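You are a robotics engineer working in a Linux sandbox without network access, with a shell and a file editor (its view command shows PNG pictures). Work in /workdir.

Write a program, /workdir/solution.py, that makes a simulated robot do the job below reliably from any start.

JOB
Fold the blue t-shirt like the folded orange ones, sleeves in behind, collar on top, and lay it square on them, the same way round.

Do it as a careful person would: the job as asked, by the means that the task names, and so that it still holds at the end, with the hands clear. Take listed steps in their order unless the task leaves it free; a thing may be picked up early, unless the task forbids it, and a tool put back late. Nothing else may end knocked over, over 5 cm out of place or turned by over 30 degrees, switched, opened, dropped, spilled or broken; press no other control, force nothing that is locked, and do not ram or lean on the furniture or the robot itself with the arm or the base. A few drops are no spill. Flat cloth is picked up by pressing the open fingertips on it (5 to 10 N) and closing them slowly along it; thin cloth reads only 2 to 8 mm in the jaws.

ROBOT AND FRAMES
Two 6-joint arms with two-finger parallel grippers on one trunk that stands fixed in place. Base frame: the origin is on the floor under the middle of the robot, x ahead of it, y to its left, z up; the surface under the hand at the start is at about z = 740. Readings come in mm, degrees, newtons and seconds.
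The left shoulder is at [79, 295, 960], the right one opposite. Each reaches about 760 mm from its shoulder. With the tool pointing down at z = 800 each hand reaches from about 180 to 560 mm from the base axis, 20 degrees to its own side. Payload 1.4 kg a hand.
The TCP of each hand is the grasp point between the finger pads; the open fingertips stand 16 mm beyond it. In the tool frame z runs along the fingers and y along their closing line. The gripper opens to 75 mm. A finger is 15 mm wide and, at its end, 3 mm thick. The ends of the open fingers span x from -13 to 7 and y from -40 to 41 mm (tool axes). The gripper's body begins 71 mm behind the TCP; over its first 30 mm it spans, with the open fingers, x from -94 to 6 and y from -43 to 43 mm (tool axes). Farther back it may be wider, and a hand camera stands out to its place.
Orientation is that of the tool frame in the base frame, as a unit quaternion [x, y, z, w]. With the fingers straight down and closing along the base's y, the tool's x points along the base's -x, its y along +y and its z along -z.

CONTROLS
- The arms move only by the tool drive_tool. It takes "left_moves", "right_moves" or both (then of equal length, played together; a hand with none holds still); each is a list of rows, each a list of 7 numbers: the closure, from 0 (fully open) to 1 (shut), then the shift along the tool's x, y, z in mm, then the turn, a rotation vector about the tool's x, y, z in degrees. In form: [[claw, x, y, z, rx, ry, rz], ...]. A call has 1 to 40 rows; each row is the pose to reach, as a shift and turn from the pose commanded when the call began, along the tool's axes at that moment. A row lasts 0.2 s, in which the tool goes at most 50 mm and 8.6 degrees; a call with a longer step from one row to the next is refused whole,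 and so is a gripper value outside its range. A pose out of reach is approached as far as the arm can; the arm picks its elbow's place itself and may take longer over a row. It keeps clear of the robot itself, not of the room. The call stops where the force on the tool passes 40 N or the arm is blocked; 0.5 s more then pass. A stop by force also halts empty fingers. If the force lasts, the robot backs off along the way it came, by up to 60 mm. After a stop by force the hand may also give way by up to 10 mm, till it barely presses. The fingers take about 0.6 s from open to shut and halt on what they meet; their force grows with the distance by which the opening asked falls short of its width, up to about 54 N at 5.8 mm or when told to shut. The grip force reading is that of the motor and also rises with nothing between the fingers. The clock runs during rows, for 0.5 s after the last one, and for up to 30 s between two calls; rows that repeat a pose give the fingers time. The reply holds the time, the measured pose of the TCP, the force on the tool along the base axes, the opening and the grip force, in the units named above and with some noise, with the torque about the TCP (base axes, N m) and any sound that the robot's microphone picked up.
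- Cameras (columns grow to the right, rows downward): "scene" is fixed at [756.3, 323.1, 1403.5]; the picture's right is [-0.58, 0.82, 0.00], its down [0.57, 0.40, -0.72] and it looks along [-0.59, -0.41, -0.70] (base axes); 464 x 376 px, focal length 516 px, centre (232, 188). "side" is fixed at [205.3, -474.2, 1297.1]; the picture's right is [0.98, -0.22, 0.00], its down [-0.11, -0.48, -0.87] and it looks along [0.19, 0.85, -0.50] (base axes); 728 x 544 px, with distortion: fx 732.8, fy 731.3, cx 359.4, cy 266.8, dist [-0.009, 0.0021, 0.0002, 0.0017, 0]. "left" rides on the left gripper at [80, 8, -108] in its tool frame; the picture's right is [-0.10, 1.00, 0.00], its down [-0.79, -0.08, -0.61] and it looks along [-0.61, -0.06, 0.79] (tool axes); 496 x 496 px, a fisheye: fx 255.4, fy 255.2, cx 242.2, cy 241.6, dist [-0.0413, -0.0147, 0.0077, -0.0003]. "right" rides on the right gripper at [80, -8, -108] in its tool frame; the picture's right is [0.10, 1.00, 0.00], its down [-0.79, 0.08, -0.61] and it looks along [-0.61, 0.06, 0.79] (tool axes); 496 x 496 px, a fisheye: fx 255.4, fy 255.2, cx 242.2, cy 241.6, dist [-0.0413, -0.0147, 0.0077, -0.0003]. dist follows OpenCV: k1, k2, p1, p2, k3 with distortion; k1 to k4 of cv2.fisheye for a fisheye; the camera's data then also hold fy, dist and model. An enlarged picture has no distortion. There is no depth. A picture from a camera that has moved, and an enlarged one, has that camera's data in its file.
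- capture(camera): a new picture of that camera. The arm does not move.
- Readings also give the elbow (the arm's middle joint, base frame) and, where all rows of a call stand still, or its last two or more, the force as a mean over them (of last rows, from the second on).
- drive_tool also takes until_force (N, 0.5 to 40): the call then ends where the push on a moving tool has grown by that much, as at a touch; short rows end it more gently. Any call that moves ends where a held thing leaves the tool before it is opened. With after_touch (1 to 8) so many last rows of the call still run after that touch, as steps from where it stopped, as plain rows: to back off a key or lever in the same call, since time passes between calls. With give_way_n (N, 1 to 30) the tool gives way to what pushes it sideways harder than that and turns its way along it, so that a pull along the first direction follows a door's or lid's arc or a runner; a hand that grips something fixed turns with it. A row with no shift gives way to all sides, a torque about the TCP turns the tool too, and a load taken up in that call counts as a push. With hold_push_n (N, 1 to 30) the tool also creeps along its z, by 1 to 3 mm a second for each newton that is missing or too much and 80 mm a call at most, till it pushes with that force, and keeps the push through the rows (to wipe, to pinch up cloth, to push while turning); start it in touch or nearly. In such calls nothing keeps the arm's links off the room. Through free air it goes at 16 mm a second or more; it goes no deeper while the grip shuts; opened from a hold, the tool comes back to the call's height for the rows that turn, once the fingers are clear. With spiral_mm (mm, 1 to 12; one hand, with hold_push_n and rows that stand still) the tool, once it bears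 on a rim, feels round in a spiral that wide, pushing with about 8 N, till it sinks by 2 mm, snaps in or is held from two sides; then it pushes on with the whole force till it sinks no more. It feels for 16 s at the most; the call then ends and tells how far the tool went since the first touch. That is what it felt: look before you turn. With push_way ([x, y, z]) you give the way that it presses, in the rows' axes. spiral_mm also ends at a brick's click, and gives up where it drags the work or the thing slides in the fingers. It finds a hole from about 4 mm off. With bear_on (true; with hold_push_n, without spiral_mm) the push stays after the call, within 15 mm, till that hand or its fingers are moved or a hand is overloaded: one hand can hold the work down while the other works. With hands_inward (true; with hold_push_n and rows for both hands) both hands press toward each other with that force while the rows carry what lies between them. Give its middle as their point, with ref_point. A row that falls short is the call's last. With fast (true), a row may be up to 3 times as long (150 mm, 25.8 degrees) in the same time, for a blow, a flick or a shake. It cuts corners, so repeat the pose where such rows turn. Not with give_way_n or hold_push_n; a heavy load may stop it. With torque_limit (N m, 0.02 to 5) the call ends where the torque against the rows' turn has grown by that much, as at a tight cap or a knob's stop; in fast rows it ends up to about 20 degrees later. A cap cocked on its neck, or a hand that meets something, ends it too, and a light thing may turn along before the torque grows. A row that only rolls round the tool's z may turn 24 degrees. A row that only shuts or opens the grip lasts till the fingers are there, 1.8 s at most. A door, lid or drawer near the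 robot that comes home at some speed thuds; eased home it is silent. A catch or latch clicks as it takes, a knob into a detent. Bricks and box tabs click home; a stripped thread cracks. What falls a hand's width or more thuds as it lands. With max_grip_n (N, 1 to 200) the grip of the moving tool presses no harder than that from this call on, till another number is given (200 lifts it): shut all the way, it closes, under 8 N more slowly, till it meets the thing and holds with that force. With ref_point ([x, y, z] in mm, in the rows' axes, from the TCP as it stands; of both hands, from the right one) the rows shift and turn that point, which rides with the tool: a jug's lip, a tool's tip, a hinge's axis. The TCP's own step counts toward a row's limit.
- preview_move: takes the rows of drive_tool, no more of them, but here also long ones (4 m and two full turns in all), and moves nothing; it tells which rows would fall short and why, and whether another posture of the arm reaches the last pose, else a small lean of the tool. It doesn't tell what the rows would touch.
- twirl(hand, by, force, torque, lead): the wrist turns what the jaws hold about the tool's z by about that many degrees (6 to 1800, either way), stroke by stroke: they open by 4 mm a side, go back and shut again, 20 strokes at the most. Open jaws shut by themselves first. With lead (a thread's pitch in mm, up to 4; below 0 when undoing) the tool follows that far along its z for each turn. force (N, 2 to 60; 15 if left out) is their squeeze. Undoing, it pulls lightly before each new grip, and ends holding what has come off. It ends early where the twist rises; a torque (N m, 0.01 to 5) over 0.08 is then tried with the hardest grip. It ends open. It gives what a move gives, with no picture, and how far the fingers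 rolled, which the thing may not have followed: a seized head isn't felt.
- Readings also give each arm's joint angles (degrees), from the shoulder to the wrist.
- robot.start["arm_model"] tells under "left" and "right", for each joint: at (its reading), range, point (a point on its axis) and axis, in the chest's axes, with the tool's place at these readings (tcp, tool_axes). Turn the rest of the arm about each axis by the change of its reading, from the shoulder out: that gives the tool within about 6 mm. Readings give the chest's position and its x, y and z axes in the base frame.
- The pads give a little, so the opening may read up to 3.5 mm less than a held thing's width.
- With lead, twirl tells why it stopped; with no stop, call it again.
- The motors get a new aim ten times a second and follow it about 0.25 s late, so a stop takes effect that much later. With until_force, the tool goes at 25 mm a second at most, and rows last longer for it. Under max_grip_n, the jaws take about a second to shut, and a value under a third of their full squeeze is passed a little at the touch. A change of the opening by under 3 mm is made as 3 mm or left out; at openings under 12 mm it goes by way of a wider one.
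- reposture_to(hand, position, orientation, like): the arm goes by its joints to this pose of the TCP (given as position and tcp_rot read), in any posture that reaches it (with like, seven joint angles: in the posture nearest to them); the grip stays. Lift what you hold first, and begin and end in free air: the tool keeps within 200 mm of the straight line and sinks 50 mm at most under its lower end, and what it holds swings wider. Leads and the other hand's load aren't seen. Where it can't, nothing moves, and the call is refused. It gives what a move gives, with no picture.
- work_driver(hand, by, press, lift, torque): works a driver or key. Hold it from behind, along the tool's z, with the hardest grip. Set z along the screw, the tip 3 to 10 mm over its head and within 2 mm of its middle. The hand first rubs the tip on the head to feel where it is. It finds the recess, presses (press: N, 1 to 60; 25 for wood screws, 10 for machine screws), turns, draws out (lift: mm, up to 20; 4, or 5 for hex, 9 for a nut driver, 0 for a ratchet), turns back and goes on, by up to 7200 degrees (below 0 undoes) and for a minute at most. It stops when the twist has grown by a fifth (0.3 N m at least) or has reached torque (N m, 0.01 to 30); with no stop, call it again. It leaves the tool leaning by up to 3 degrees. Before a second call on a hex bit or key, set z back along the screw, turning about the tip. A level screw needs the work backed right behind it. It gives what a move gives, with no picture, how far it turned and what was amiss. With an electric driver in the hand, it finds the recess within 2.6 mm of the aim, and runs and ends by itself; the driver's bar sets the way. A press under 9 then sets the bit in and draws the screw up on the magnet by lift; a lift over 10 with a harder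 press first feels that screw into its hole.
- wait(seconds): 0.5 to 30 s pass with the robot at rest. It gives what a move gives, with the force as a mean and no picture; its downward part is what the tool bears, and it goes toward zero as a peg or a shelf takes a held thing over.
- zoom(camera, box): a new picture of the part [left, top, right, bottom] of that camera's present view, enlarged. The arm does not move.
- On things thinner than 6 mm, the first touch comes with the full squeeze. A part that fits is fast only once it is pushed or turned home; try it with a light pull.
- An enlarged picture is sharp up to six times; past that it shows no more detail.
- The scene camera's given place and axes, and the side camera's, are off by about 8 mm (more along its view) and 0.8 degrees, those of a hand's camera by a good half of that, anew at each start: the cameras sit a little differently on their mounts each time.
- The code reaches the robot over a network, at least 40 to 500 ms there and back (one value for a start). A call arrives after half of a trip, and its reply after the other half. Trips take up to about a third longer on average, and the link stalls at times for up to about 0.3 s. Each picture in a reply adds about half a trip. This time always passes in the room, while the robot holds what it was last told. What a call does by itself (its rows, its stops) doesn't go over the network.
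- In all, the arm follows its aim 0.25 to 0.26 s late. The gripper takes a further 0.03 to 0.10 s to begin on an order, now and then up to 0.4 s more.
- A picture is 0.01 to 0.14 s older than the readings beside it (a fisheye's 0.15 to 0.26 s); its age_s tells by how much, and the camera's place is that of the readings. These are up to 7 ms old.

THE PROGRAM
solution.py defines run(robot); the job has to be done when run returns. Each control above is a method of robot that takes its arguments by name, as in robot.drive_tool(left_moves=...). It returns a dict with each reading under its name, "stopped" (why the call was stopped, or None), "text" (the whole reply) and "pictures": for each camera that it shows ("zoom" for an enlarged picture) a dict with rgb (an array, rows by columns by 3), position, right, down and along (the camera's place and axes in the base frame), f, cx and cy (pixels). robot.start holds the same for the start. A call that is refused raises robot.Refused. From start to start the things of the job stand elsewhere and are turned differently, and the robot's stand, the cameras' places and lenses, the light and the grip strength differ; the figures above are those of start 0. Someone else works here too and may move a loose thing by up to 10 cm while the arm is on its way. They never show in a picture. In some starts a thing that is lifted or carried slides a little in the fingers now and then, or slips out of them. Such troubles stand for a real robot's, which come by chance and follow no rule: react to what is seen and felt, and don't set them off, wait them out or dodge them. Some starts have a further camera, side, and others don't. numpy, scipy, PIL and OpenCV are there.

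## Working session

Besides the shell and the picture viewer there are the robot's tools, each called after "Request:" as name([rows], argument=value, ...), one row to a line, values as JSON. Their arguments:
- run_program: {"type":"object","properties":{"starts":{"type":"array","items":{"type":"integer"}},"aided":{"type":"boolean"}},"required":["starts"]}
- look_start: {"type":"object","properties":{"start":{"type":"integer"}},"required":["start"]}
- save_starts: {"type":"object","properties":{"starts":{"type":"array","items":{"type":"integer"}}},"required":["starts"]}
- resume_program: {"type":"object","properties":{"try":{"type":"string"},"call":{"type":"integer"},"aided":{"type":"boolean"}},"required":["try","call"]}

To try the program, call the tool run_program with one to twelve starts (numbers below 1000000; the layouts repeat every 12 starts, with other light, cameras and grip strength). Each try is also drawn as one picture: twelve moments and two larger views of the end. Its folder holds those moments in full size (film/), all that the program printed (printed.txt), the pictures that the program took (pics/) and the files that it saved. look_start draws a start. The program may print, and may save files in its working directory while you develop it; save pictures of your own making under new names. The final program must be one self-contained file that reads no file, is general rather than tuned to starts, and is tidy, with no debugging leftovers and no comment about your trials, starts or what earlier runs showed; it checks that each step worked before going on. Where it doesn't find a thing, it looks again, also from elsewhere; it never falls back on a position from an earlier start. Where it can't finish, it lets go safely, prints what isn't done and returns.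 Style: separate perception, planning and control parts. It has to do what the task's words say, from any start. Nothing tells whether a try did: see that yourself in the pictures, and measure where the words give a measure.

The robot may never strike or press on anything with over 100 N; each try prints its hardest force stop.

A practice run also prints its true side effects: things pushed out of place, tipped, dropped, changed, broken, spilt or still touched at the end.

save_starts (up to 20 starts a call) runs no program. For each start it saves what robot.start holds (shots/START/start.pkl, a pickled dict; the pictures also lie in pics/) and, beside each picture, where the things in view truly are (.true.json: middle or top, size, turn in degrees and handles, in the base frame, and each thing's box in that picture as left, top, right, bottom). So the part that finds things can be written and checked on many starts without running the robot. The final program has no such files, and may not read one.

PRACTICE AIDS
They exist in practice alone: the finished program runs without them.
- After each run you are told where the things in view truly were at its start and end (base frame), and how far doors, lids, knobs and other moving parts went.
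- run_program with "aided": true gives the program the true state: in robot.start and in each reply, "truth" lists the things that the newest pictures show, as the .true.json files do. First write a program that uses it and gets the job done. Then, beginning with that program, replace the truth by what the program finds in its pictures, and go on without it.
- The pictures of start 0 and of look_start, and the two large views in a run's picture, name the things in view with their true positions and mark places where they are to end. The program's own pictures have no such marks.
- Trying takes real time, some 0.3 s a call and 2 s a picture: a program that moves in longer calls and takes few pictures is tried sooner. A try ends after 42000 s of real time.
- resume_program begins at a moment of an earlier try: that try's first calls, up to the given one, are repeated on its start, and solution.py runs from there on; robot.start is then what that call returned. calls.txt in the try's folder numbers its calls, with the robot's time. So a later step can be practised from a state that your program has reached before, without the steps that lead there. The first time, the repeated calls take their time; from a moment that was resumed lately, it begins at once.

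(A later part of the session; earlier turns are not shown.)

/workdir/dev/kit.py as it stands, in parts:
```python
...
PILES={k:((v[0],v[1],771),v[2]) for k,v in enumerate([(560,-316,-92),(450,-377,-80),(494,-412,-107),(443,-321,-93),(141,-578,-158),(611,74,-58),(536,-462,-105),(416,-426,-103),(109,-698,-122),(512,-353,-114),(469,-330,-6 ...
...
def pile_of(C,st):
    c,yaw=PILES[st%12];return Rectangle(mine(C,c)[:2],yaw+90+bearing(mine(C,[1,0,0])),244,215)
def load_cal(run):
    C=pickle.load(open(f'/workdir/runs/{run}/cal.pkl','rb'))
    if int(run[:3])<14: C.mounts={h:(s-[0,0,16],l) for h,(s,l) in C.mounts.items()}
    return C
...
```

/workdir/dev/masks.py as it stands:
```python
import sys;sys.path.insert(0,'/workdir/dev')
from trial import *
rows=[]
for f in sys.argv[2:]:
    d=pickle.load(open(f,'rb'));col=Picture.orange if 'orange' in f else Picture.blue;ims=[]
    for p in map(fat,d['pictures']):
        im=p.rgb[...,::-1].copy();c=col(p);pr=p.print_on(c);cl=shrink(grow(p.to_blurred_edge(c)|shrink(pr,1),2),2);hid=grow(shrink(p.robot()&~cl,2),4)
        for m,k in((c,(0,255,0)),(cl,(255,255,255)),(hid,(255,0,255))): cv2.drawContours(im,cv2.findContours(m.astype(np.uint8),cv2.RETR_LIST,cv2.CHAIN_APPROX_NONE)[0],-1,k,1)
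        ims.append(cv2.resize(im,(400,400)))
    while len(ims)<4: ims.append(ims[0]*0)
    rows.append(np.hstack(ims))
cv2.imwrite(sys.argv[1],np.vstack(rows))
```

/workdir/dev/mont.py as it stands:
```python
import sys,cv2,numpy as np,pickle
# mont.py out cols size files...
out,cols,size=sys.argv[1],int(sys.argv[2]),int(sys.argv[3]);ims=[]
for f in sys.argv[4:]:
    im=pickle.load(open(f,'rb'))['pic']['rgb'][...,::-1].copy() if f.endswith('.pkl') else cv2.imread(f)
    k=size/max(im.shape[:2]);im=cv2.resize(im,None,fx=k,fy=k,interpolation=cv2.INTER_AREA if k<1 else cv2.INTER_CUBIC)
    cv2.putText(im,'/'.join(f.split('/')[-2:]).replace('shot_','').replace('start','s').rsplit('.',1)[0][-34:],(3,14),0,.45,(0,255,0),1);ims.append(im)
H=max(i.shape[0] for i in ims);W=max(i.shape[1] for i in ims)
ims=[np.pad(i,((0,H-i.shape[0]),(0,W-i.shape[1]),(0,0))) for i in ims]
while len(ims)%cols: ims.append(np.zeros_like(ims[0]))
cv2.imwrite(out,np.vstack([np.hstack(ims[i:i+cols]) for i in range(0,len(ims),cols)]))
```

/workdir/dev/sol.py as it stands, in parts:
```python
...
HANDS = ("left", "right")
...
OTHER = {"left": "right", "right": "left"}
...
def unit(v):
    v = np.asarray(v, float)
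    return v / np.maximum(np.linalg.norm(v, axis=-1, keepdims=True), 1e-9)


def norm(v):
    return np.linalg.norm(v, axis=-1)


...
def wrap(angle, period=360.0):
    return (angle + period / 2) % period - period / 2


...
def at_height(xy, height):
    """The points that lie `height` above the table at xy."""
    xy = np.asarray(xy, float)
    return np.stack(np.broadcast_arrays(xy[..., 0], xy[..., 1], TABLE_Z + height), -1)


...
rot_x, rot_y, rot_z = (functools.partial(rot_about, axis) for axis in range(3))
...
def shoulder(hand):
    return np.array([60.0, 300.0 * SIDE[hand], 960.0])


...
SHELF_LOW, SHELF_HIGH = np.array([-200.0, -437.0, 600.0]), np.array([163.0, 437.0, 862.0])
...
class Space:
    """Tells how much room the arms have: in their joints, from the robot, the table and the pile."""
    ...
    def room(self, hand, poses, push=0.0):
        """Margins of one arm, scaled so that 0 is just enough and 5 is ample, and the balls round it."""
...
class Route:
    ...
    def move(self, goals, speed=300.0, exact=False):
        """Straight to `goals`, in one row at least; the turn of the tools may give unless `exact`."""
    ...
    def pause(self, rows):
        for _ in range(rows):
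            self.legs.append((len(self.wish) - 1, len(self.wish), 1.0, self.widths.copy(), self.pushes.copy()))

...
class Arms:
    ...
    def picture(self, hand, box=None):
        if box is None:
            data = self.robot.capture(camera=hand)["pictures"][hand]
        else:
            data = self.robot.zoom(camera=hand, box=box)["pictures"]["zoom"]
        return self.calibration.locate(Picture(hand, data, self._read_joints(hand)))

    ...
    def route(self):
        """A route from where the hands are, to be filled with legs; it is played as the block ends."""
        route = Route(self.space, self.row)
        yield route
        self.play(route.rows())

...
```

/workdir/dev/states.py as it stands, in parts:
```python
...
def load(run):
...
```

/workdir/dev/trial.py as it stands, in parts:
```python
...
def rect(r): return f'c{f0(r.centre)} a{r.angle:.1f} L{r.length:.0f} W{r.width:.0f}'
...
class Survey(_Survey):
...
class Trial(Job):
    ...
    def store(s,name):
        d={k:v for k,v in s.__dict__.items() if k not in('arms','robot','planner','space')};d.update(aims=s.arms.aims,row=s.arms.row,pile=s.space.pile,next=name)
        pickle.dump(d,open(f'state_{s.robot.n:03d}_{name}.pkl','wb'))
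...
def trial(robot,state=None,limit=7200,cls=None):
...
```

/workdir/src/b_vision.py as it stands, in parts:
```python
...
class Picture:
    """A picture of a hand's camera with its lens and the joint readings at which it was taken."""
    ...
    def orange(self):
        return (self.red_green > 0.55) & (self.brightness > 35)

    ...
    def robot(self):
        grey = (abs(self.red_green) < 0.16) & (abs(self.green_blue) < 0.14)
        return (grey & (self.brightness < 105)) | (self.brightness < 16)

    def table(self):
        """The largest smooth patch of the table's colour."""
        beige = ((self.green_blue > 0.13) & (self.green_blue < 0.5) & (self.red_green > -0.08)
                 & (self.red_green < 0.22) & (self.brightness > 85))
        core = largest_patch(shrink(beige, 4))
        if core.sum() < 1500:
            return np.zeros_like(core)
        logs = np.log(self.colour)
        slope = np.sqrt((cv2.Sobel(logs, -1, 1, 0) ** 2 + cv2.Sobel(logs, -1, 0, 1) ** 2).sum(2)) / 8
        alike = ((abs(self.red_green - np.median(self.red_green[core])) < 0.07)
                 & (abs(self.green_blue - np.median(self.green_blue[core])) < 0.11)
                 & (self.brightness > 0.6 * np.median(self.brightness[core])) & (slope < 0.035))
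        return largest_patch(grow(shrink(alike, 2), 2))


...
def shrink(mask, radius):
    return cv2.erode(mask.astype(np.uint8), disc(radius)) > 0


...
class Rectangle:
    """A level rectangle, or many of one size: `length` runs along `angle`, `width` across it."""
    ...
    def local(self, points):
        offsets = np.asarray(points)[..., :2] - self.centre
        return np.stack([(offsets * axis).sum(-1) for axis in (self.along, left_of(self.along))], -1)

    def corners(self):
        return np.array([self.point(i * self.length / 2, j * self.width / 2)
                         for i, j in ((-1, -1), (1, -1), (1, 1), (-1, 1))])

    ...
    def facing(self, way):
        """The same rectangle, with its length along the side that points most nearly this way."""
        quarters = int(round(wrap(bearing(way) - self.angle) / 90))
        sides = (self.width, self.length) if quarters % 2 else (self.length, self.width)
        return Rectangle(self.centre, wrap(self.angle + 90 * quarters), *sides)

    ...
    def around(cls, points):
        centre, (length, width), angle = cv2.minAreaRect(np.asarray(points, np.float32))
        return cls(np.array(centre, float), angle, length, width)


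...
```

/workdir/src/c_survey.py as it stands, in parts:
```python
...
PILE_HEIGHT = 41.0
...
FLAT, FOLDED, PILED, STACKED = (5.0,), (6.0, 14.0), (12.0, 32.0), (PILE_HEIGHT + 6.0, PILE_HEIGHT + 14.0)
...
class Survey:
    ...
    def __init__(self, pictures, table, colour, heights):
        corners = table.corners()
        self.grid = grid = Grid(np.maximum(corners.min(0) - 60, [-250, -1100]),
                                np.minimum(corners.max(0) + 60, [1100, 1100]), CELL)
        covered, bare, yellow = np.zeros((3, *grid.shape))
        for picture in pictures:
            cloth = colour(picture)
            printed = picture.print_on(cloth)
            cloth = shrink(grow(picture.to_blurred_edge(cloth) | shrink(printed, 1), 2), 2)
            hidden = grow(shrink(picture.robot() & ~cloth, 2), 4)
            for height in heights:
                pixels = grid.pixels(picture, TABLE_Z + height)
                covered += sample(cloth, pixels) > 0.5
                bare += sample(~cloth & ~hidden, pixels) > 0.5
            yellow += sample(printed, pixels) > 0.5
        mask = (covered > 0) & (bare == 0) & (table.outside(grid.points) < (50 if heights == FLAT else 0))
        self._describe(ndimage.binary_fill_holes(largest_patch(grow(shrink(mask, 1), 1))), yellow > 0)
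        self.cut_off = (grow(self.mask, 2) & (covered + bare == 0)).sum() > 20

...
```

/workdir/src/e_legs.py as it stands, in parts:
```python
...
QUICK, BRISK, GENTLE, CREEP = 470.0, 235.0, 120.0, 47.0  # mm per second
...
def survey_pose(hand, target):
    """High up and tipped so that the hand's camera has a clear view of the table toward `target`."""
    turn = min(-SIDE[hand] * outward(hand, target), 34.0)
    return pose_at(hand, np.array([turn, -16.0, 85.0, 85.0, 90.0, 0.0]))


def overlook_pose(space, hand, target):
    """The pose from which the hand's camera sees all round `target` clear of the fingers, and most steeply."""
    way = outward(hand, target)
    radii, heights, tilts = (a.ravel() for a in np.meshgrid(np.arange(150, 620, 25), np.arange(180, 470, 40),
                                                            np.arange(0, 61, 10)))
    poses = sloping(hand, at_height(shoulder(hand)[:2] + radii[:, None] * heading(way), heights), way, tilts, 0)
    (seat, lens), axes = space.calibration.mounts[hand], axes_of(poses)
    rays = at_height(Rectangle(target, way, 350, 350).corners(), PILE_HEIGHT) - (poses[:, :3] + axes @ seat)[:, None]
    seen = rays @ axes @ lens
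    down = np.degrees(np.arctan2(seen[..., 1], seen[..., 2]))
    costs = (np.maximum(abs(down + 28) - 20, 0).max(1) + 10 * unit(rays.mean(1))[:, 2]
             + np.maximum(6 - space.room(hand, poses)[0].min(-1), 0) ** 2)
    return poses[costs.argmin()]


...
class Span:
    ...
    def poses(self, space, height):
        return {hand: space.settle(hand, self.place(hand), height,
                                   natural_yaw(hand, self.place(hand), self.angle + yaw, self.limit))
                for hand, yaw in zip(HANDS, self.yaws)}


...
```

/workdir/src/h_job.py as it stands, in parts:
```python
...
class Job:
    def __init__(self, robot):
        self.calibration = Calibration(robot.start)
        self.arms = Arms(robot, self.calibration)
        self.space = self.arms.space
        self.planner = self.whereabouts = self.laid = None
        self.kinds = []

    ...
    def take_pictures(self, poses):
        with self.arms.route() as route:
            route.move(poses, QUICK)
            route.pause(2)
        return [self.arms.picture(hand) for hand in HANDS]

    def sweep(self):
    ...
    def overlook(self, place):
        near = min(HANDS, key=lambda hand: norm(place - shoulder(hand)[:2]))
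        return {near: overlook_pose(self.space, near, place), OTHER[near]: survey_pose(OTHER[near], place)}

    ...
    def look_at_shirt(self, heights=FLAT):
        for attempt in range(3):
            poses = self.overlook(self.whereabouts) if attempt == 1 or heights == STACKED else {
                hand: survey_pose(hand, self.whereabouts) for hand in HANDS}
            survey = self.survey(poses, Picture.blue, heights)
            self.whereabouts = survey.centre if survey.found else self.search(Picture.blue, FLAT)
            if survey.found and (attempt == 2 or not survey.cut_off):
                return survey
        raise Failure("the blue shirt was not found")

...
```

```bash
cd /workdir; python3 - <<'E'
p='src/b_vision.py';s=open(p).read()
s=s.replace("return (self.red_green > 0.55) & (self.brightness > 35)","return (self.red_green > 0.3) & (self.green_blue < 0.7) & (self.brightness > 25)")
s=s.replace('''    def table(self):''','''    def white(self):
        return (abs(self.red_green) < 0.1) & (abs(self.green_blue) < 0.09)

    def table(self):''')
open(p,'w').write(s)
p='src/c_survey.py';s=open(p).read()
s=s.replace("shrink(picture.robot() & ~cloth, 2)","shrink((picture.robot() | picture.white()) & ~cloth, 2)")
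open(p,'w').write(s)
p='src/e_legs.py';s=open(p).read()
a=s.index("    rays = at_height(Rectangle(target, way, 350");b=s.index("    return poses[costs.argmin()]")
s=s[:a]+'''    lenses = (poses[:, :3] + axes @ seat)[:, None]
    rays = at_height(Rectangle(target, way, 350, 350).corners(), PILE_HEIGHT) - lenses
    seen = rays @ axes @ lens
    down = np.degrees(np.arctan2(seen[..., 1], seen[..., 2]))
    at_shelf = lenses + rays * (SHELF_HIGH[2] - lenses[..., 2:]) / rays[..., 2:]
    behind_shelf = np.minimum(SHELF_HIGH - at_shelf, at_shelf - SHELF_LOW)[..., :2].min(-1)
    costs = (np.maximum(abs(down + 28) - 20, 0).max(1) + 10 * unit(rays.mean(1))[:, 2]
             + np.maximum(behind_shelf, 0).max(1) / 4 + np.maximum(6 - space.room(hand, poses)[0].min(-1), 0) ** 2)
'''+s[b:]
open(p,'w').write(s)
p='src/h_job.py';s=open(p).read()
s=s.replace('''        return [self.arms.picture(hand) for hand in HANDS]
''','''        return [self.arms.picture(hand) for hand in poses]
''')
s=s.replace('''            route.move(poses, QUICK)
            route.pause(2)
''','''            route.move({hand: poses.get(hand, survey_pose(hand, self.whereabouts)) for hand in HANDS}, QUICK)
            route.pause(2)
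''')
s=s.replace('''        return {near: overlook_pose(self.space, near, place), OTHER[near]: survey_pose(OTHER[near], place)}''','''        return {near: overlook_pose(self.space, near, place)}''')
s=s.replace('''        self.planner = self.whereabouts = self.laid = None
''','''        self.planner = self.laid = None
        self.whereabouts = np.array([450.0, 0.0])
''')
s=s.replace("self.overlook(self.whereabouts) if attempt == 1 or heights == STACKED else {\n                hand: survey_pose(hand, self.whereabouts) for hand in HANDS}","{} if heights == STACKED else {hand: survey_pose(hand, self.whereabouts) for hand in HANDS}\n            if attempt == 1 or not poses:\n                poses.update(self.overlook(self.whereabouts))")
open(p,'w').write(s)
p='dev/trial.py';s=open(p).read()
s=s.replace("not in('arms','robot','planner','space')","not in('arms','robot','planner','space','store')")
open(p,'w').write(s)
p='dev/masks.py';s=open(p).read()
s=s.replace("shrink(p.robot()&~cl,2)","shrink((p.robot()|p.white())&~cl,2)")
open(p,'w').write(s)
E
python3 dev/build.py; cat > /tmp/c2.py <<'E'
import sys,glob;sys.path.insert(0,'/workdir/dev')
from trial import *
import kit
for st in range(24,36):
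    fs=sorted(glob.glob(f'/workdir/runs/017_start{st}/look_01*'))
    if not fs: continue
    d=pickle.load(open(fs[0],'rb'));c,yaw=kit.PILES[st%12];c=(rot_z(d['yaw'])@np.array(c))[:2];T=Rectangle(c,yaw+90+d['yaw'],244,215)
    P=[p for p in map(fat,d['pictures']) if p.hand=='right'];S=Survey(P,d['table'],Picture.orange,PILED)
    R=Rectangle.around(S.outline).facing(S.centre-S.print_centre);print(st,len(P),S.cut_off,S.print_area,T.local(R.centre),round(wrap(R.angle-T.angle),1),round(R.length),round(R.width),'table',rect(d['table']))
for st in range(12):
    C=kit.load_cal(f'013_start{st}');T=kit.pile_of(C,st);h=min(HANDS,key=lambda h:norm(T.centre-shoulder(h)[:2]));print(st,h,overlook_pose(Space(C),h,T.centre),T.centre)
E
python3 /tmp/c2.py
```

```text
24 2 False 7262.5 [-19.1   4.5] 0.7 234 204 table c[536, -55] a89.3 L1286 W696
25 1 False 7325.0 [-15.5   4.9] 0.4 236 208 table c[543, -1] a-0.1 L702 W1295
26 1 False 7112.5 [-6.4 -3.4] 0.7 237 204 table c[607, -145] a90.1 L1285 W701
27 2 False 7125.0 [-19.4  -1.6] 1.1 238 206 table c[593, -71] a87.8 L1300 W708
28 2 True 7800.0 [ -4.  -21.1] 1.6 253 213 table c[439, -484] a44.6 L1318 W719
30 2 False 7806.25 [-9.6 -4. ] 0.1 236 205 table c[605, -198] a90.4 L1304 W707
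31 1 False 7006.25 [-14.2   1. ] -1.4 231 201 table c[553, -85] a1.1 L701 W1283
32 2 False 7768.75 [-3.4  1.3] 1.7 240 219 table c[323, -536] a45.9 L1310 W711
33 2 False 7187.5 [-15.3  -1.4] 1.7 237 208 table c[599, -17] a-2.0 L705 W1293
34 1 False 7156.25 [-21.6   8.6] 0.1 235 209 table c[588, -55] a89.3 L1297 W703
35 2 False 6956.25 [-24.9   0.1] -1.3 231 200 table c[542, -40] a0.3 L700 W1278
0 right [ 334.6 -314.8 1120.    -3.1   30.     0. ] [ 553.8 -326.7]
1 right [ 255.7 -341.4 1080.   -11.9   30.    -0. ] [ 446.1 -381.7]
2 right [ 302.1 -362.5 1080.   -14.5   30.     0. ] [ 493.9 -412.1]
3 right [ 234.3 -315.2 1080.    -5.    30.    -0. ] [ 434.3 -332.7]
4 right [ 105.5 -469.  1040.   -74.9   20.     0. ] [ 135.2 -579.4]
5 left [ 429.   145.7 1080.   -22.7   30.     0. ] [611.5  69.4]
6 right [ 345.3 -392.6 1120.   -18.    30.    -0. ] [ 541.  -456.2]
7 right [ 250.3 -361.7 1040.   -18.    30.     0. ] [ 424. -418.]
8 right [  84.  -498.6 1080.   -83.1   30.     0. ] [ 108.2 -698.1]
9 right [ 307.5 -335.  1080.    -8.1   30.    -0. ] [ 505. -363.]
10 right [ 259.3 -316.9 1080.    -4.8   30.     0. ] [ 465.9 -334.4]
11 right [ 359.8 -289.4 1120.     2.    30.     0. ] [ 574.1 -281.9]
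```

Request:
run_program(starts=[24,25,26,27,28,29,30,31,32,33,34,35], aided=true)

```text
start 24: the program ran to its end; ended at 325 s after 211 calls; force stops 0; side effects: none; picture: runs/018_start24/film.png
truly, at the start (base frame, mm): blue t-shirt middle [490.0, 77.0, 766.0], its own corners (two of the hem, then the upper outer ends) [[435.0, 53.0, 746.0], [461.0, 100.0, 742.0], [500.0, 44.0, 741.0], [487.0, 223.0, 747.0]], the middle of its top edge [529.0, 116.0, 742.0], 20% lying open; folded orange t-shirt middle [559.0, -316.0, 771.0], turned -92.0 degrees; folded orange t-shirt middle [557.0, -315.0, 750.0], turned -95.0 degrees
truly, at the end (base frame, mm): blue t-shirt middle [375.0, 58.0, 750.0], its own corners (two of the hem, then the upper outer ends) [[395.0, -128.0, 752.0], [310.0, -107.0, 742.0], [592.0, 59.0, 741.0], [401.0, 256.0, 745.0]], the middle of its top edge [413.0, 260.0, 742.0], 52% lying open; folded orange t-shirt middle [557.0, -315.0, 750.0], turned -95.0 degrees; folded orange t-shirt middle [559.0, -316.0, 771.0], turned -92.0 degrees
13 steps ['>> TIMEOUT\n']

start 25: the program ran to its end; ended at 341 s after 230 calls; force stops 0; side effects: none; picture: runs/018_start25/film.png
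truly, at the start (base frame, mm): blue t-shirt middle [498.0, 130.0, 766.0], its own corners (two of the hem, then the upper outer ends) [[442.0, 109.0, 746.0], [471.0, 155.0, 742.0], [507.0, 96.0, 741.0], [504.0, 276.0, 747.0]], the middle of its top edge [540.0, 166.0, 742.0], 20% lying open; folded orange t-shirt middle [450.0, -377.0, 771.0], turned -80.0 degrees; folded orange t-shirt middle [450.0, -367.0, 750.0], turned -83.0 degrees
truly, at the end (base frame, mm): blue t-shirt middle [386.0, 43.0, 749.0], its own corners (two of the hem, then the upper outer ends) [[304.0, -220.0, 746.0], [461.0, -25.0, 768.0], [284.0, 322.0, 749.0], [517.0, -86.0, 741.0]], the middle of its top edge [497.0, 184.0, 743.0], 52% lying open; folded orange t-shirt middle [450.0, -377.0, 771.0], turned -80.0 degrees; folded orange t-shirt middle [450.0, -367.0, 750.0], turned -83.0 degrees
20 steps ['>> TIMEOUT\n']

start 26: the program ran to its end; ended at 312 s after 224 calls; force stops 0; side effects: none; picture: runs/018_start26/film.png
truly, at the start (base frame, mm): blue t-shirt middle [445.0, -49.0, 766.0], its own corners (two of the hem, then the upper outer ends) [[386.0, -50.0, 746.0], [428.0, -17.0, 742.0], [442.0, -84.0, 741.0], [498.0, 87.0, 747.0]], the middle of its top edge [497.0, -29.0, 742.0], 20% lying open; folded orange t-shirt middle [494.0, -412.0, 771.0], turned -107.0 degrees; folded orange t-shirt middle [492.0, -409.0, 750.0], turned -110.0 degrees
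truly, at the end (base frame, mm): blue t-shirt middle [348.0, 44.0, 750.0], its own corners (two of the hem, then the upper outer ends) [[276.0, -259.0, 743.0], [458.0, -62.0, 742.0], [346.0, 201.0, 751.0], [532.0, 8.0, 742.0]], the middle of its top edge [358.0, 236.0, 742.0], 48% lying open; folded orange t-shirt middle [492.0, -409.0, 750.0], turned -110.0 degrees; folded orange t-shirt middle [494.0, -412.0, 771.0], turned -107.0 degrees
19 steps ['>> TIMEOUT\n']

start 27: the program ran to its end; ended at 256 s after 178 calls; force stops 0; side effects: none; picture: runs/018_start27/film.png
truly, at the start (base frame, mm): blue t-shirt middle [553.0, 35.0, 766.0], its own corners (two of the hem, then the upper outer ends) [[507.0, -4.0, 746.0], [518.0, 49.0, 742.0], [572.0, 6.0, 741.0], [508.0, 174.0, 747.0]], the middle of its top edge [580.0, 83.0, 742.0], 20% lying open; folded orange t-shirt middle [443.0, -321.0, 771.0], turned -93.0 degrees; folded orange t-shirt middle [441.0, -320.0, 750.0], turned -96.0 degrees
truly, at the end (base frame, mm): blue t-shirt middle [418.0, 129.0, 751.0], its own corners (two of the hem, then the upper outer ends) [[439.0, 46.0, 742.0], [286.0, -8.0, 748.0], [535.0, 17.0, 741.0], [309.0, 369.0, 743.0]], the middle of its top edge [503.0, 263.0, 742.0], 49% lying open; folded orange t-shirt middle [441.0, -320.0, 750.0], turned -96.0 degrees; folded orange t-shirt middle [443.0, -321.0, 771.0], turned -93.0 degrees
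10 steps ['>> TIMEOUT\n']

start 28: the program ran to its end; ended at 26 s after 36 calls; force stops 0; side effects: none; picture: runs/018_start28/film.png
truly, at the start (base frame, mm): blue t-shirt middle [459.0, -356.0, 766.0], its own corners (two of the hem, then the upper outer ends) [[419.0, -313.0, 746.0], [472.0, -321.0, 742.0], [431.0, -377.0, 741.0], [596.0, -305.0, 747.0]], the middle of its top edge [509.0, -381.0, 742.0], 20% lying open; folded orange t-shirt middle [141.0, -578.0, 771.0], turned -158.0 degrees; folded orange t-shirt middle [146.0, -572.0, 750.0], turned -161.0 degrees
truly, at the end (base frame, mm): blue t-shirt middle [459.0, -356.0, 766.0], its own corners (two of the hem, then the upper outer ends) [[419.0, -313.0, 746.0], [472.0, -321.0, 742.0], [431.0, -377.0, 741.0], [596.0, -305.0, 747.0]], the middle of its top edge [509.0, -381.0, 742.0], 20% lying open; folded orange t-shirt middle [141.0, -578.0, 771.0], turned -158.0 degrees; folded orange t-shirt middle [146.0, -572.0, 750.0], turned -161.0 degrees
0 steps ['>> FAILED Traceback (most recent call last):\n']

start 29: the program ran to its end; ended at 408 s after 204 calls; force stops 0; side effects: none; picture: runs/018_start29/film.png
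truly, at the start (base frame, mm): blue t-shirt middle [392.0, 265.0, 766.0], its own corners (two of the hem, then the upper outer ends) [[383.0, 206.0, 746.0], [357.0, 253.0, 742.0], [425.0, 256.0, 741.0], [266.0, 339.0, 747.0]], the middle of its top edge [380.0, 319.0, 742.0], 20% lying open; folded orange t-shirt middle [611.0, 74.0, 771.0], turned -58.0 degrees; folded orange t-shirt middle [609.0, 73.0, 750.0], turned -61.0 degrees
truly, at the end (base frame, mm): blue t-shirt middle [392.0, 265.0, 766.0], its own corners (two of the hem, then the upper outer ends) [[383.0, 206.0, 746.0], [357.0, 253.0, 742.0], [425.0, 256.0, 741.0], [266.0, 339.0, 747.0]], the middle of its top edge [380.0, 319.0, 742.0], 20% lying open
22 steps ['>> FAILED Traceback (most recent call last):\n']

start 30: the program ran to its end; ended at 418 s after 254 calls; force stops 0; side effects: none; picture: runs/018_start30/film.png
truly, at the start (base frame, mm): blue t-shirt middle [551.0, -87.0, 766.0], its own corners (two of the hem, then the upper outer ends) [[498.0, -113.0, 746.0], [521.0, -65.0, 742.0], [563.0, -120.0, 741.0], [541.0, 59.0, 747.0]], the middle of its top edge [589.0, -46.0, 742.0], 20% lying open; folded orange t-shirt middle [536.0, -462.0, 771.0], turned -105.0 degrees; folded orange t-shirt middle [534.0, -460.0, 750.0], turned -108.0 degrees
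truly, at the end (base frame, mm): blue t-shirt middle [419.0, 2.0, 746.0], its own corners (two of the hem, then the upper outer ends) [[342.0, -219.0, 742.0], [492.0, -258.0, 742.0], [669.0, 49.0, 743.0], [353.0, 171.0, 744.0]], the middle of its top edge [448.0, 221.0, 742.0], 77% lying open; folded orange t-shirt middle [534.0, -460.0, 750.0], turned -108.0 degrees; folded orange t-shirt middle [536.0, -462.0, 771.0], turned -105.0 degrees
25 steps ['>> TIMEOUT\n']

start 31: the program ran to its end; ended at 391 s after 231 calls; force stops 0; side effects: none; picture: runs/018_start31/film.png
truly, at the start (base frame, mm): blue t-shirt middle [427.0, 49.0, 766.0], its own corners (two of the hem, then the upper outer ends) [[373.0, 24.0, 746.0], [397.0, 72.0, 742.0], [438.0, 16.0, 741.0], [419.0, 195.0, 747.0]], the middle of its top edge [465.0, 89.0, 742.0], 20% lying open
truly, at the end (base frame, mm): blue t-shirt middle [349.0, -32.0, 750.0], its own corners (two of the hem, then the upper outer ends) [[509.0, 125.0, 742.0], [301.0, 244.0, 745.0], [494.0, -49.0, 741.0], [368.0, -235.0, 747.0]], the middle of its top edge [320.0, -223.0, 742.0], 46% lying open; folded orange t-shirt middle [416.0, -426.0, 771.0], turned -103.0 degrees; folded orange t-shirt middle [415.0, -426.0, 750.0], turned -106.0 degrees
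15 steps ['>> TIMEOUT\n']

start 32: the program ran to its end; ended at 230 s after 258 calls; force stops 0; side effects: none; picture: runs/018_start32/film.png
truly, at the start (base frame, mm): blue t-shirt middle [281.0, -335.0, 766.0], its own corners (two of the hem, then the upper outer ends) [[235.0, -296.0, 746.0], [289.0, -298.0, 742.0], [256.0, -359.0, 741.0], [410.0, -266.0, 747.0]], the middle of its top edge [333.0, -352.0, 742.0], 20% lying open
truly, at the end (base frame, mm): blue t-shirt middle [512.0, -293.0, 759.0], its own corners (two of the hem, then the upper outer ends) [[358.0, -351.0, 766.0], [551.0, -351.0, 782.0], [617.0, -401.0, 741.0], [605.0, -299.0, 754.0]], the middle of its top edge [528.0, -329.0, 746.0], 24% lying open
22 steps ['>> FAILED Traceback (most recent call last):\n']

start 33: the program ran to its end; ended at 392 s after 280 calls; force stops 0; side effects: none; picture: runs/018_start33/film.png
truly, at the start (base frame, mm): blue t-shirt middle [520.0, 70.0, 766.0], its own corners (two of the hem, then the upper outer ends) [[461.0, 64.0, 746.0], [500.0, 101.0, 742.0], [520.0, 35.0, 741.0], [562.0, 210.0, 747.0]], the middle of its top edge [570.0, 95.0, 742.0], 20% lying open; folded orange t-shirt middle [512.0, -353.0, 771.0], turned -114.0 degrees; folded orange t-shirt middle [511.0, -345.0, 750.0], turned -116.0 degrees
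truly, at the end (base frame, mm): blue t-shirt middle [442.0, 207.0, 746.0], its own corners (two of the hem, then the upper outer ends) [[452.0, 0.0, 742.0], [565.0, -7.0, 742.0], [507.0, 370.0, 741.0], [222.0, 243.0, 682.0]], the middle of its top edge [412.0, 414.0, 742.0], 71% lying open; folded orange t-shirt middle [511.0, -345.0, 750.0], turned -116.0 degrees; folded orange t-shirt middle [512.0, -353.0, 771.0], turned -114.0 degrees
20 steps ['>> TIMEOUT\n']

start 34: the program ran to its end; ended at 318 s after 224 calls; force stops 0; side effects: none; picture: runs/018_start34/film.png
truly, at the start (base frame, mm): blue t-shirt middle [499.0, 90.0, 766.0], its own corners (two of the hem, then the upper outer ends) [[454.0, 50.0, 746.0], [464.0, 103.0, 742.0], [519.0, 61.0, 741.0], [452.0, 228.0, 747.0]], the middle of its top edge [525.0, 139.0, 742.0], 20% lying open; folded orange t-shirt middle [469.0, -330.0, 771.0], turned -65.0 degrees; folded orange t-shirt middle [466.0, -327.0, 750.0], turned -68.0 degrees
truly, at the end (base frame, mm): blue t-shirt middle [430.0, 194.0, 745.0], its own corners (two of the hem, then the upper outer ends) [[339.0, 457.0, 748.0], [520.0, 423.0, 750.0], [426.0, 61.0, 752.0], [217.0, 116.0, 685.0]], the middle of its top edge [435.0, -17.0, 742.0], 70% lying open; folded orange t-shirt middle [469.0, -330.0, 771.0], turned -65.0 degrees; folded orange t-shirt middle [466.0, -327.0, 750.0], turned -68.0 degrees
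15 steps ['>> TIMEOUT\n']

start 35: the program ran to its end; ended at 230 s after 165 calls; force stops 0; side effects: none; picture: runs/018_start35/film.png
truly, at the start (base frame, mm): blue t-shirt middle [500.0, 82.0, 766.0], its own corners (two of the hem, then the upper outer ends) [[446.0, 57.0, 746.0], [470.0, 105.0, 742.0], [511.0, 49.0, 741.0], [493.0, 228.0, 747.0]], the middle of its top edge [539.0, 122.0, 742.0], 20% lying open; folded orange t-shirt middle [569.0, -292.0, 771.0], turned -111.0 degrees
truly, at the end (base frame, mm): blue t-shirt middle [566.0, -229.0, 775.0], its own corners (two of the hem, then the upper outer ends) [[650.0, -78.0, 746.0], [616.0, -183.0, 749.0], [571.0, -318.0, 785.0], [661.0, -148.0, 744.0]], the middle of its top edge [665.0, -274.0, 762.0], 34% lying open; folded orange t-shirt middle [520.0, -375.0, 771.0], turned -121.0 degrees; folded orange t-shirt middle [564.0, -295.0, 750.0], turned -114.0 degrees
11 steps ['>> DONE\n']
```

```bash
cd /workdir/runs; cat > ../dev/brief.sh <<'E'
#!/bin/bash
for d in "$@"; do echo "== $d"; grep '^>> \|^PREVIEW\|TEXT\|^[a-zA-Z.]*Error\|^sol\.' $d/log.txt | grep -v '>> END\|>> LOOK\|>> SET DOWN\|^sol\.' | sed 's/^>> //; s/ | first.*//' | cut -c1-${W:-170}; done
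E
chmod +x ../dev/brief.sh; ../dev/brief.sh 018_start35 018_start30
```

```text
== 018_start35
pile c[550, -277] a-20.6 L232 W201
STEP spread call 28 t 19.7
lie score 279 origin [328, 123] angle 140 wings 0.36 0.0 face False
HOLD outline 6.9 rank 0 gap 206 slack True lay [300, 160] -5.0 385 2.6 None
pinch ('l', [473, 199, 87, 0], 'err', [-4, 1, -5], 3.8) ('r', [513, -3, 92, 20], 'err', [-2, -1, -2], 4.4)
taut 202 -> 434
STEP spread call 50 t 54.9
lie score 577 origin [222, 127] angle 12 wings 0.64 0.32 face True
HOLD shoulders 3.5 rank 0 gap 298 slack True lay [300, 160] -5.0 385 1.3 None
pinch ('l', [346, 307, 42, 0], 'err', [-2, -2, 0], 6.5) ('r', [410, 16, 12, 0], 'err', [0, 8, -3], 3.4)
taut 294 -> 290
STEP spread call 64 t 76.2
lie score 609 origin [499, 50] angle 355 wings 0.58 0.66 face False
HOLD fold 4.5 rank 0 gap 344 slack True lay [480, 240] 0.0 -362 0.0 None
PREVIEW right hand would fall short: row 24, 25 (row 24: the arm would meet the other arm; short by 38.0 mm and 2.0 degrees; another posture of the arm reaches the last p
pinch ('l', [626, 142, -3, 35], 'err', [-368, 45, 364], 40.0) ('r', [283, 163, -23, 0], 'err', [-33, -334, 365], 39.5)
PRINT spread: right hand would fall short: row 24, 25 (row 24: the arm would meet the other arm; short by 38.0 mm and 2.0 degrees; another posture of the arm reaches the 
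STEP spread call 73 t 83.2
lie score 607 origin [498, 50] angle 356 wings 0.59 0.66 face False
HOLD seam 4.6 rank 0 gap 352 slack True lay [520, 200] -5.0 -398 0.0 None
pinch ('l', [635, 184, 3, 35], 'err', [1, -2, 4], 4.0) ('r', [283, 163, 23, 10], 'err', [1, -7, 0], 6.8)
taut 348 -> 399
STEP spread call 89 t 110.3
lie score 674 origin [449, 129] angle 280 wings 0.82 0.09 face False
HOLD fold 3.4 rank 0 gap 348 slack True lay [480, 240] 0.0 -362 0.0 None
pinch ('l', [318, 329, 98, 0], 'err', [-2, 0, 0], 5.0) ('r', [369, -16, 98, 0], 'err', [1, 2, 0], 7.7)
taut 344 -> 364
STEP spread call 103 t 131.2
lie score 684 origin [411, 141] angle 255 wings 0.94 0.03 face False
HOLD fold 0.4 rank 0 gap 396 slack False lay [480, 240] 0.0 -362 0.0 None
pinch ('l', [378, 379, 73, 0], 'err', [-2, 2, -2], 3.7) ('r', [264, -1, 73, 0], 'err', [-2, 2, 0], 3.8)
STEP spread call 115 t 150.8
lie score 870 origin [396, 219] angle 268 wings 0.95 0.0 face True
HOLD fold 0.2 rank 0 gap 398 slack False lay [340, 120] 5.0 362 0.7 right
pinch ('l', [309, 441, -83, 0], 'err', [-4, -1, 0], 3.4) ('r', [286, 43, 87, 0], 'err', [-1, 1, -1], 4.9)
STEP tuck call 127 t 172.0
lie score 962 origin [428, 112] angle 275 wings 0.06 1.0 face True
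PRINT flaws [0.1 0.8 0.5 0.6 0.2 0. ] 116 113
pinch ('l', [452, 339, -85, 0], 'err', [5, -2, -2], 4.3) ('r', [515, -74, -85, 0], 'err', [3, -1, -5], 3.8)
STEP halve call 137 t 186.1
box c[406, 122] a-83.5 L451 W182 ragged 12 -11
packet lay [560, 40] -10.0 214 2.0 [80, 100]
pinch ('l', [476, 137, -3, 0], 'err', [0, 0, 2], 4.4) ('r', [329, 120, 17, 25], 'err', [-1, -8, 0], 3.6)
STEP stack call 147 t 210.9
pile c[551, -280] a-20.4 L232 W201
box c[646, 25] a-9.3 L209 W249 ragged 29 -30
tow right [([630, -70], 0, -99), ([621, -99], 45, -100), ([609, -137], 62, -101), ([579, -234], 62, -104), ([566, -262], 62, -105), ([538, -326], 63, -108), ([513, -380],
pinch ('r', [630, -70, -9, 35], 'err', [-2, -4, -1], 3.1)
STEP inspect call 161 t 227.3
box c[545, -236] a4.4 L158 W284 ragged 34 -24
DONE
== 018_start30
pile c[530, -459] a-14.8 L237 W205
STEP spread call 28 t 24.0
lie score 299 origin [492, -215] angle 19 wings 0.0 0.52 face False
HOLD outline 6.9 rank 0 gap 221 slack True lay [300, 160] -5.0 385 3.1 None
pinch ('l', [533, 36, 39, 25], 'err', [11, -13, 5], 4.8) ('r', [586, -179, 82, 25], 'err', [-15, 3, -2], 3.9)
taut 217 -> 223
STEP spread call 42 t 53.5
lie score 97 origin [255, 110] angle 9 wings 0.63 0.0 face True
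HOLD outline 5.6 rank 0 gap 271 slack True lay [300, 160] -5.0 385 3.1 None
pinch ('l', [460, 137, 7, 0], 'err', [-3, 3, -1], 6.0) ('r', [263, -49, 41, 0], 'err', [-1, 5, 0], 7.8)
taut 267 -> 331
STEP spread call 58 t 78.7
lie score 454 origin [299, 23] angle 121 wings 0.93 0.0 face False
HOLD fold 1.0 rank 0 gap 385 slack True lay [320, -60] -5.0 362 0.0 None
pinch ('l', [292, 237, -60, 0], 'err', [-5, -4, 2], 6.6) ('r', [483, -96, 120, 0], 'err', [-3, 2, -4], 5.1)
taut 381 -> 437
STEP spread call 74 t 104.8
lie score 542 origin [351, 6] angle 94 wings 0.85 0.0 face False
HOLD fold 0.5 rank 0 gap 399 slack False lay [320, -60] -5.0 362 0.0 None
pinch ('l', [442, 192, -87, 0], 'err', [-5, 0, -2], 3.3) ('r', [463, -206, 93, 0], 'err', [-10, -1, -3], 3.9)
STEP spread call 86 t 126.4
lie score 797 origin [426, -44] angle 90 wings 0.88 0.31 face False
HOLD fold 0.4 rank 0 gap 407 slack False lay [300, 0] 0.0 362 0.0 None
pinch ('l', [529, 143, -91, 0], 'err', [-5, 0, -3], 3.6) ('r', [522, -264, 89, 0], 'err', [-5, 0, -5], 3.0)
STEP spread call 98 t 147.8
lie score 586 origin [367, 15] angle 89 wings 0.95 0.0 face False
HOLD fold 0.2 rank 0 gap 406 slack False lay [300, 0] 0.0 362 0.0 None
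pinch ('l', [473, 202, -92, 0], 'err', [-5, -3, -2], 3.3) ('r', [459, -204, 88, 0], 'err', [-4, 1, -3], 3.9)
STEP spread call 110 t 168.6
lie score 594 origin [377, 16] angle 93 wings 0.89 0.02 face False
HOLD seam 2.0 rank 0 gap 394 slack True lay [320, -60] -5.0 377 0.0 None
pinch ('l', [476, 197, -81, 0], 'err', [-4, -1, -2], 3.3) ('r', [536, -192, 99, 0], 'err', [-13, 0, -6], 3.3)
taut 390 -> 436
STEP spread call 126 t 192.9
lie score 772 origin [397, 39] angle 98 wings 0.89 0.44 face True
HOLD fold 0.4 rank 0 gap 403 slack False lay [560, 0] -5.0 -362 1.4 left
pinch ('l', [474, 238, -83, 0], 'err', [-4, 0, -2], 3.6) ('r', [522, -163, 97, 0], 'err', [-4, 0, -5], 3.3)
STEP tuck call 138 t 215.2
lie score 797 origin [508, 18] angle 92 wings 0.01 0.99 face True
PRINT flaws [0.9 1.4 0.3 0.6 0.2 0. ] 54 111
STEP spread call 144 t 217.7
lie score 797 origin [508, 18] angle 92 wings 0.01 0.99 face True
HOLD fold 0.0 rank 0 gap 409 slack False lay [320, -60] -5.0 362 0.8 left
pinch ('l', [397, 204, -87, 0], 'err', [-3, 0, -1], 4.2) ('r', [421, -204, 93, 0], 'err', [-9, 1, -2], 3.3)
STEP tuck call 150 t 238.6
lie score 725 origin [376, -51] angle 79 wings 0.97 0.03 face True
PRINT flaws [0.5 1.6 1.3 0.6 0.3 0.1] 49 128
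STEP spread call 156 t 240.8
lie score 725 origin [376, -51] angle 79 wings 0.97 0.03 face True
HOLD fold 0.1 rank 0 gap 406 slack False lay [560, 0] 0.0 -362 1.4 left
pinch ('l', [515, 111, -103, 0], 'err', [-4, 3, -2], 3.9) ('r', [425, -284, 77, 0], 'err', [-2, 1, -3], 4.5)
STEP tuck call 162 t 259.7
lie score 693 origin [496, 18] angle 100 wings 0.04 0.97 face True
PRINT flaws [1.  2.  1.6 0.7 0.5 0.1] 38 134
STEP spread call 168 t 262.2
lie score 693 origin [496, 18] angle 100 wings 0.04 0.97 face True
HOLD fold 0.1 rank 0 gap 408 slack False lay [320, -60] -5.0 362 0.8 left
pinch ('l', [360, 185, -78, 0], 'err', [-2, -1, 0], 5.1) ('r', [442, -214, 102, 0], 'err', [-8, -1, -2], 2.7)
STEP tuck call 174 t 281.2
lie score 802 origin [394, -55] angle 74 wings 0.98 0.08 face True
PRINT flaws [0.3 1.5 2.  0.8 0.3 0.1] 52 141
STEP spread call 180 t 283.5
lie score 802 origin [394, -55] angle 74 wings 0.98 0.08 face True
HOLD seam 1.6 rank 1 gap 405 slack True lay [560, 140] -5.0 -377 0.0 None
pinch ('l', [549, 99, 80, 0], 'err', [-4, 1, -2], 3.3) ('r', [479, -300, 80, 0], 'err', [-12, 2, -4], 3.9)
taut 401 -> 442
STEP spread call 190 t 306.4
lie score 643 origin [451, 153] angle 84 wings 0.58 0.83 face True
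HOLD fold 0.6 rank 0 gap 400 slack False lay [340, -60] -10.0 362 0.7 left
pinch ('l', [366, 350, -94, 0], 'err', [-2, -1, 0], 3.6) ('r', [335, -49, 86, 0], 'err', [-2, -1, -2], 5.1)
STEP tuck call 202 t 327.9
lie score 770 origin [419, -51] angle 77 wings 0.98 0.09 face True
PRINT flaws [0.5 0.3 1.9 0.7 0.2 0.1] 85 138
STEP spread call 208 t 330.1
lie score 770 origin [419, -51] angle 77 wings 0.98 0.09 face True
HOLD fold 0.1 rank 0 gap 411 slack False lay [560, 0] -5.0 -362 1.4 left
pinch ('l', [565, 112, -95, 30], 'err', [-7, 3, 1], 3.3) ('r', [461, -285, 75, 0], 'err', [-2, 2, -3], 3.9)
STEP tuck call 214 t 349.4
lie score 635 origin [483, 20] angle 95 wings 0.07 0.91 face True
PRINT flaws [0.7 0.9 1.8 0.7 0.4 0.3] 67 137
STEP spread call 220 t 351.8
lie score 635 origin [483, 20] angle 95 wings 0.07 0.91 face True
HOLD fold 0.3 rank 0 gap 406 slack False lay [320, -60] -5.0 362 0.8 left
pinch ('l', [363, 197, -84, 0], 'err', [-1, 1, 0], 3.9) ('r', [407, -206, 96, 0], 'err', [-8, -1, -2], 3.3)
STEP tuck call 226 t 370.9
lie score 722 origin [394, -50] angle 78 wings 0.97 0.09 face True
PRINT flaws [0.5 1.1 2.1 0.8 0.2 0.1] 62 142
STEP spread call 232 t 373.3
lie score 722 origin [394, -50] angle 78 wings 0.97 0.09 face True
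HOLD fold 0.1 rank 0 gap 417 slack False lay [560, 0] -5.0 -362 1.4 left
pinch ('l', [535, 119, -103, 0], 'err', [-3, 2, -2], 4.5) ('r', [441, -287, 77, 0], 'err', [1, 3, -2], 3.6)
STEP tuck call 238 t 392.4
lie score 709 origin [483, 16] angle 95 wings 0.08 0.95 face True
PRINT flaws [0.6 0.9 1.9 0.6 0.1 0.1] 69 138
STEP spread call 244 t 394.9
lie score 709 origin [483, 16] angle 95 wings 0.08 0.95 face True
HOLD seam 1.7 rank 0 gap 392 slack True lay [320, -60] -5.0 398 0.0 None
pinch ('l', [320, 173, -78, 0], 'err', [-1, 0, 0], 3.9) ('r', [405, -210, 102, 0], 'err', [-8, 1, -1], 3.0)
taut 388 -> 435
TIMEOUT
```

```bash
cd /workdir/runs; python3 ../dev/mont.py /tmp/m.png 5 380 018_start35/top_*; python3 ../dev/mont.py /tmp/m2.png 6 320 018_start30/top_*
```

```text
(no output)
```

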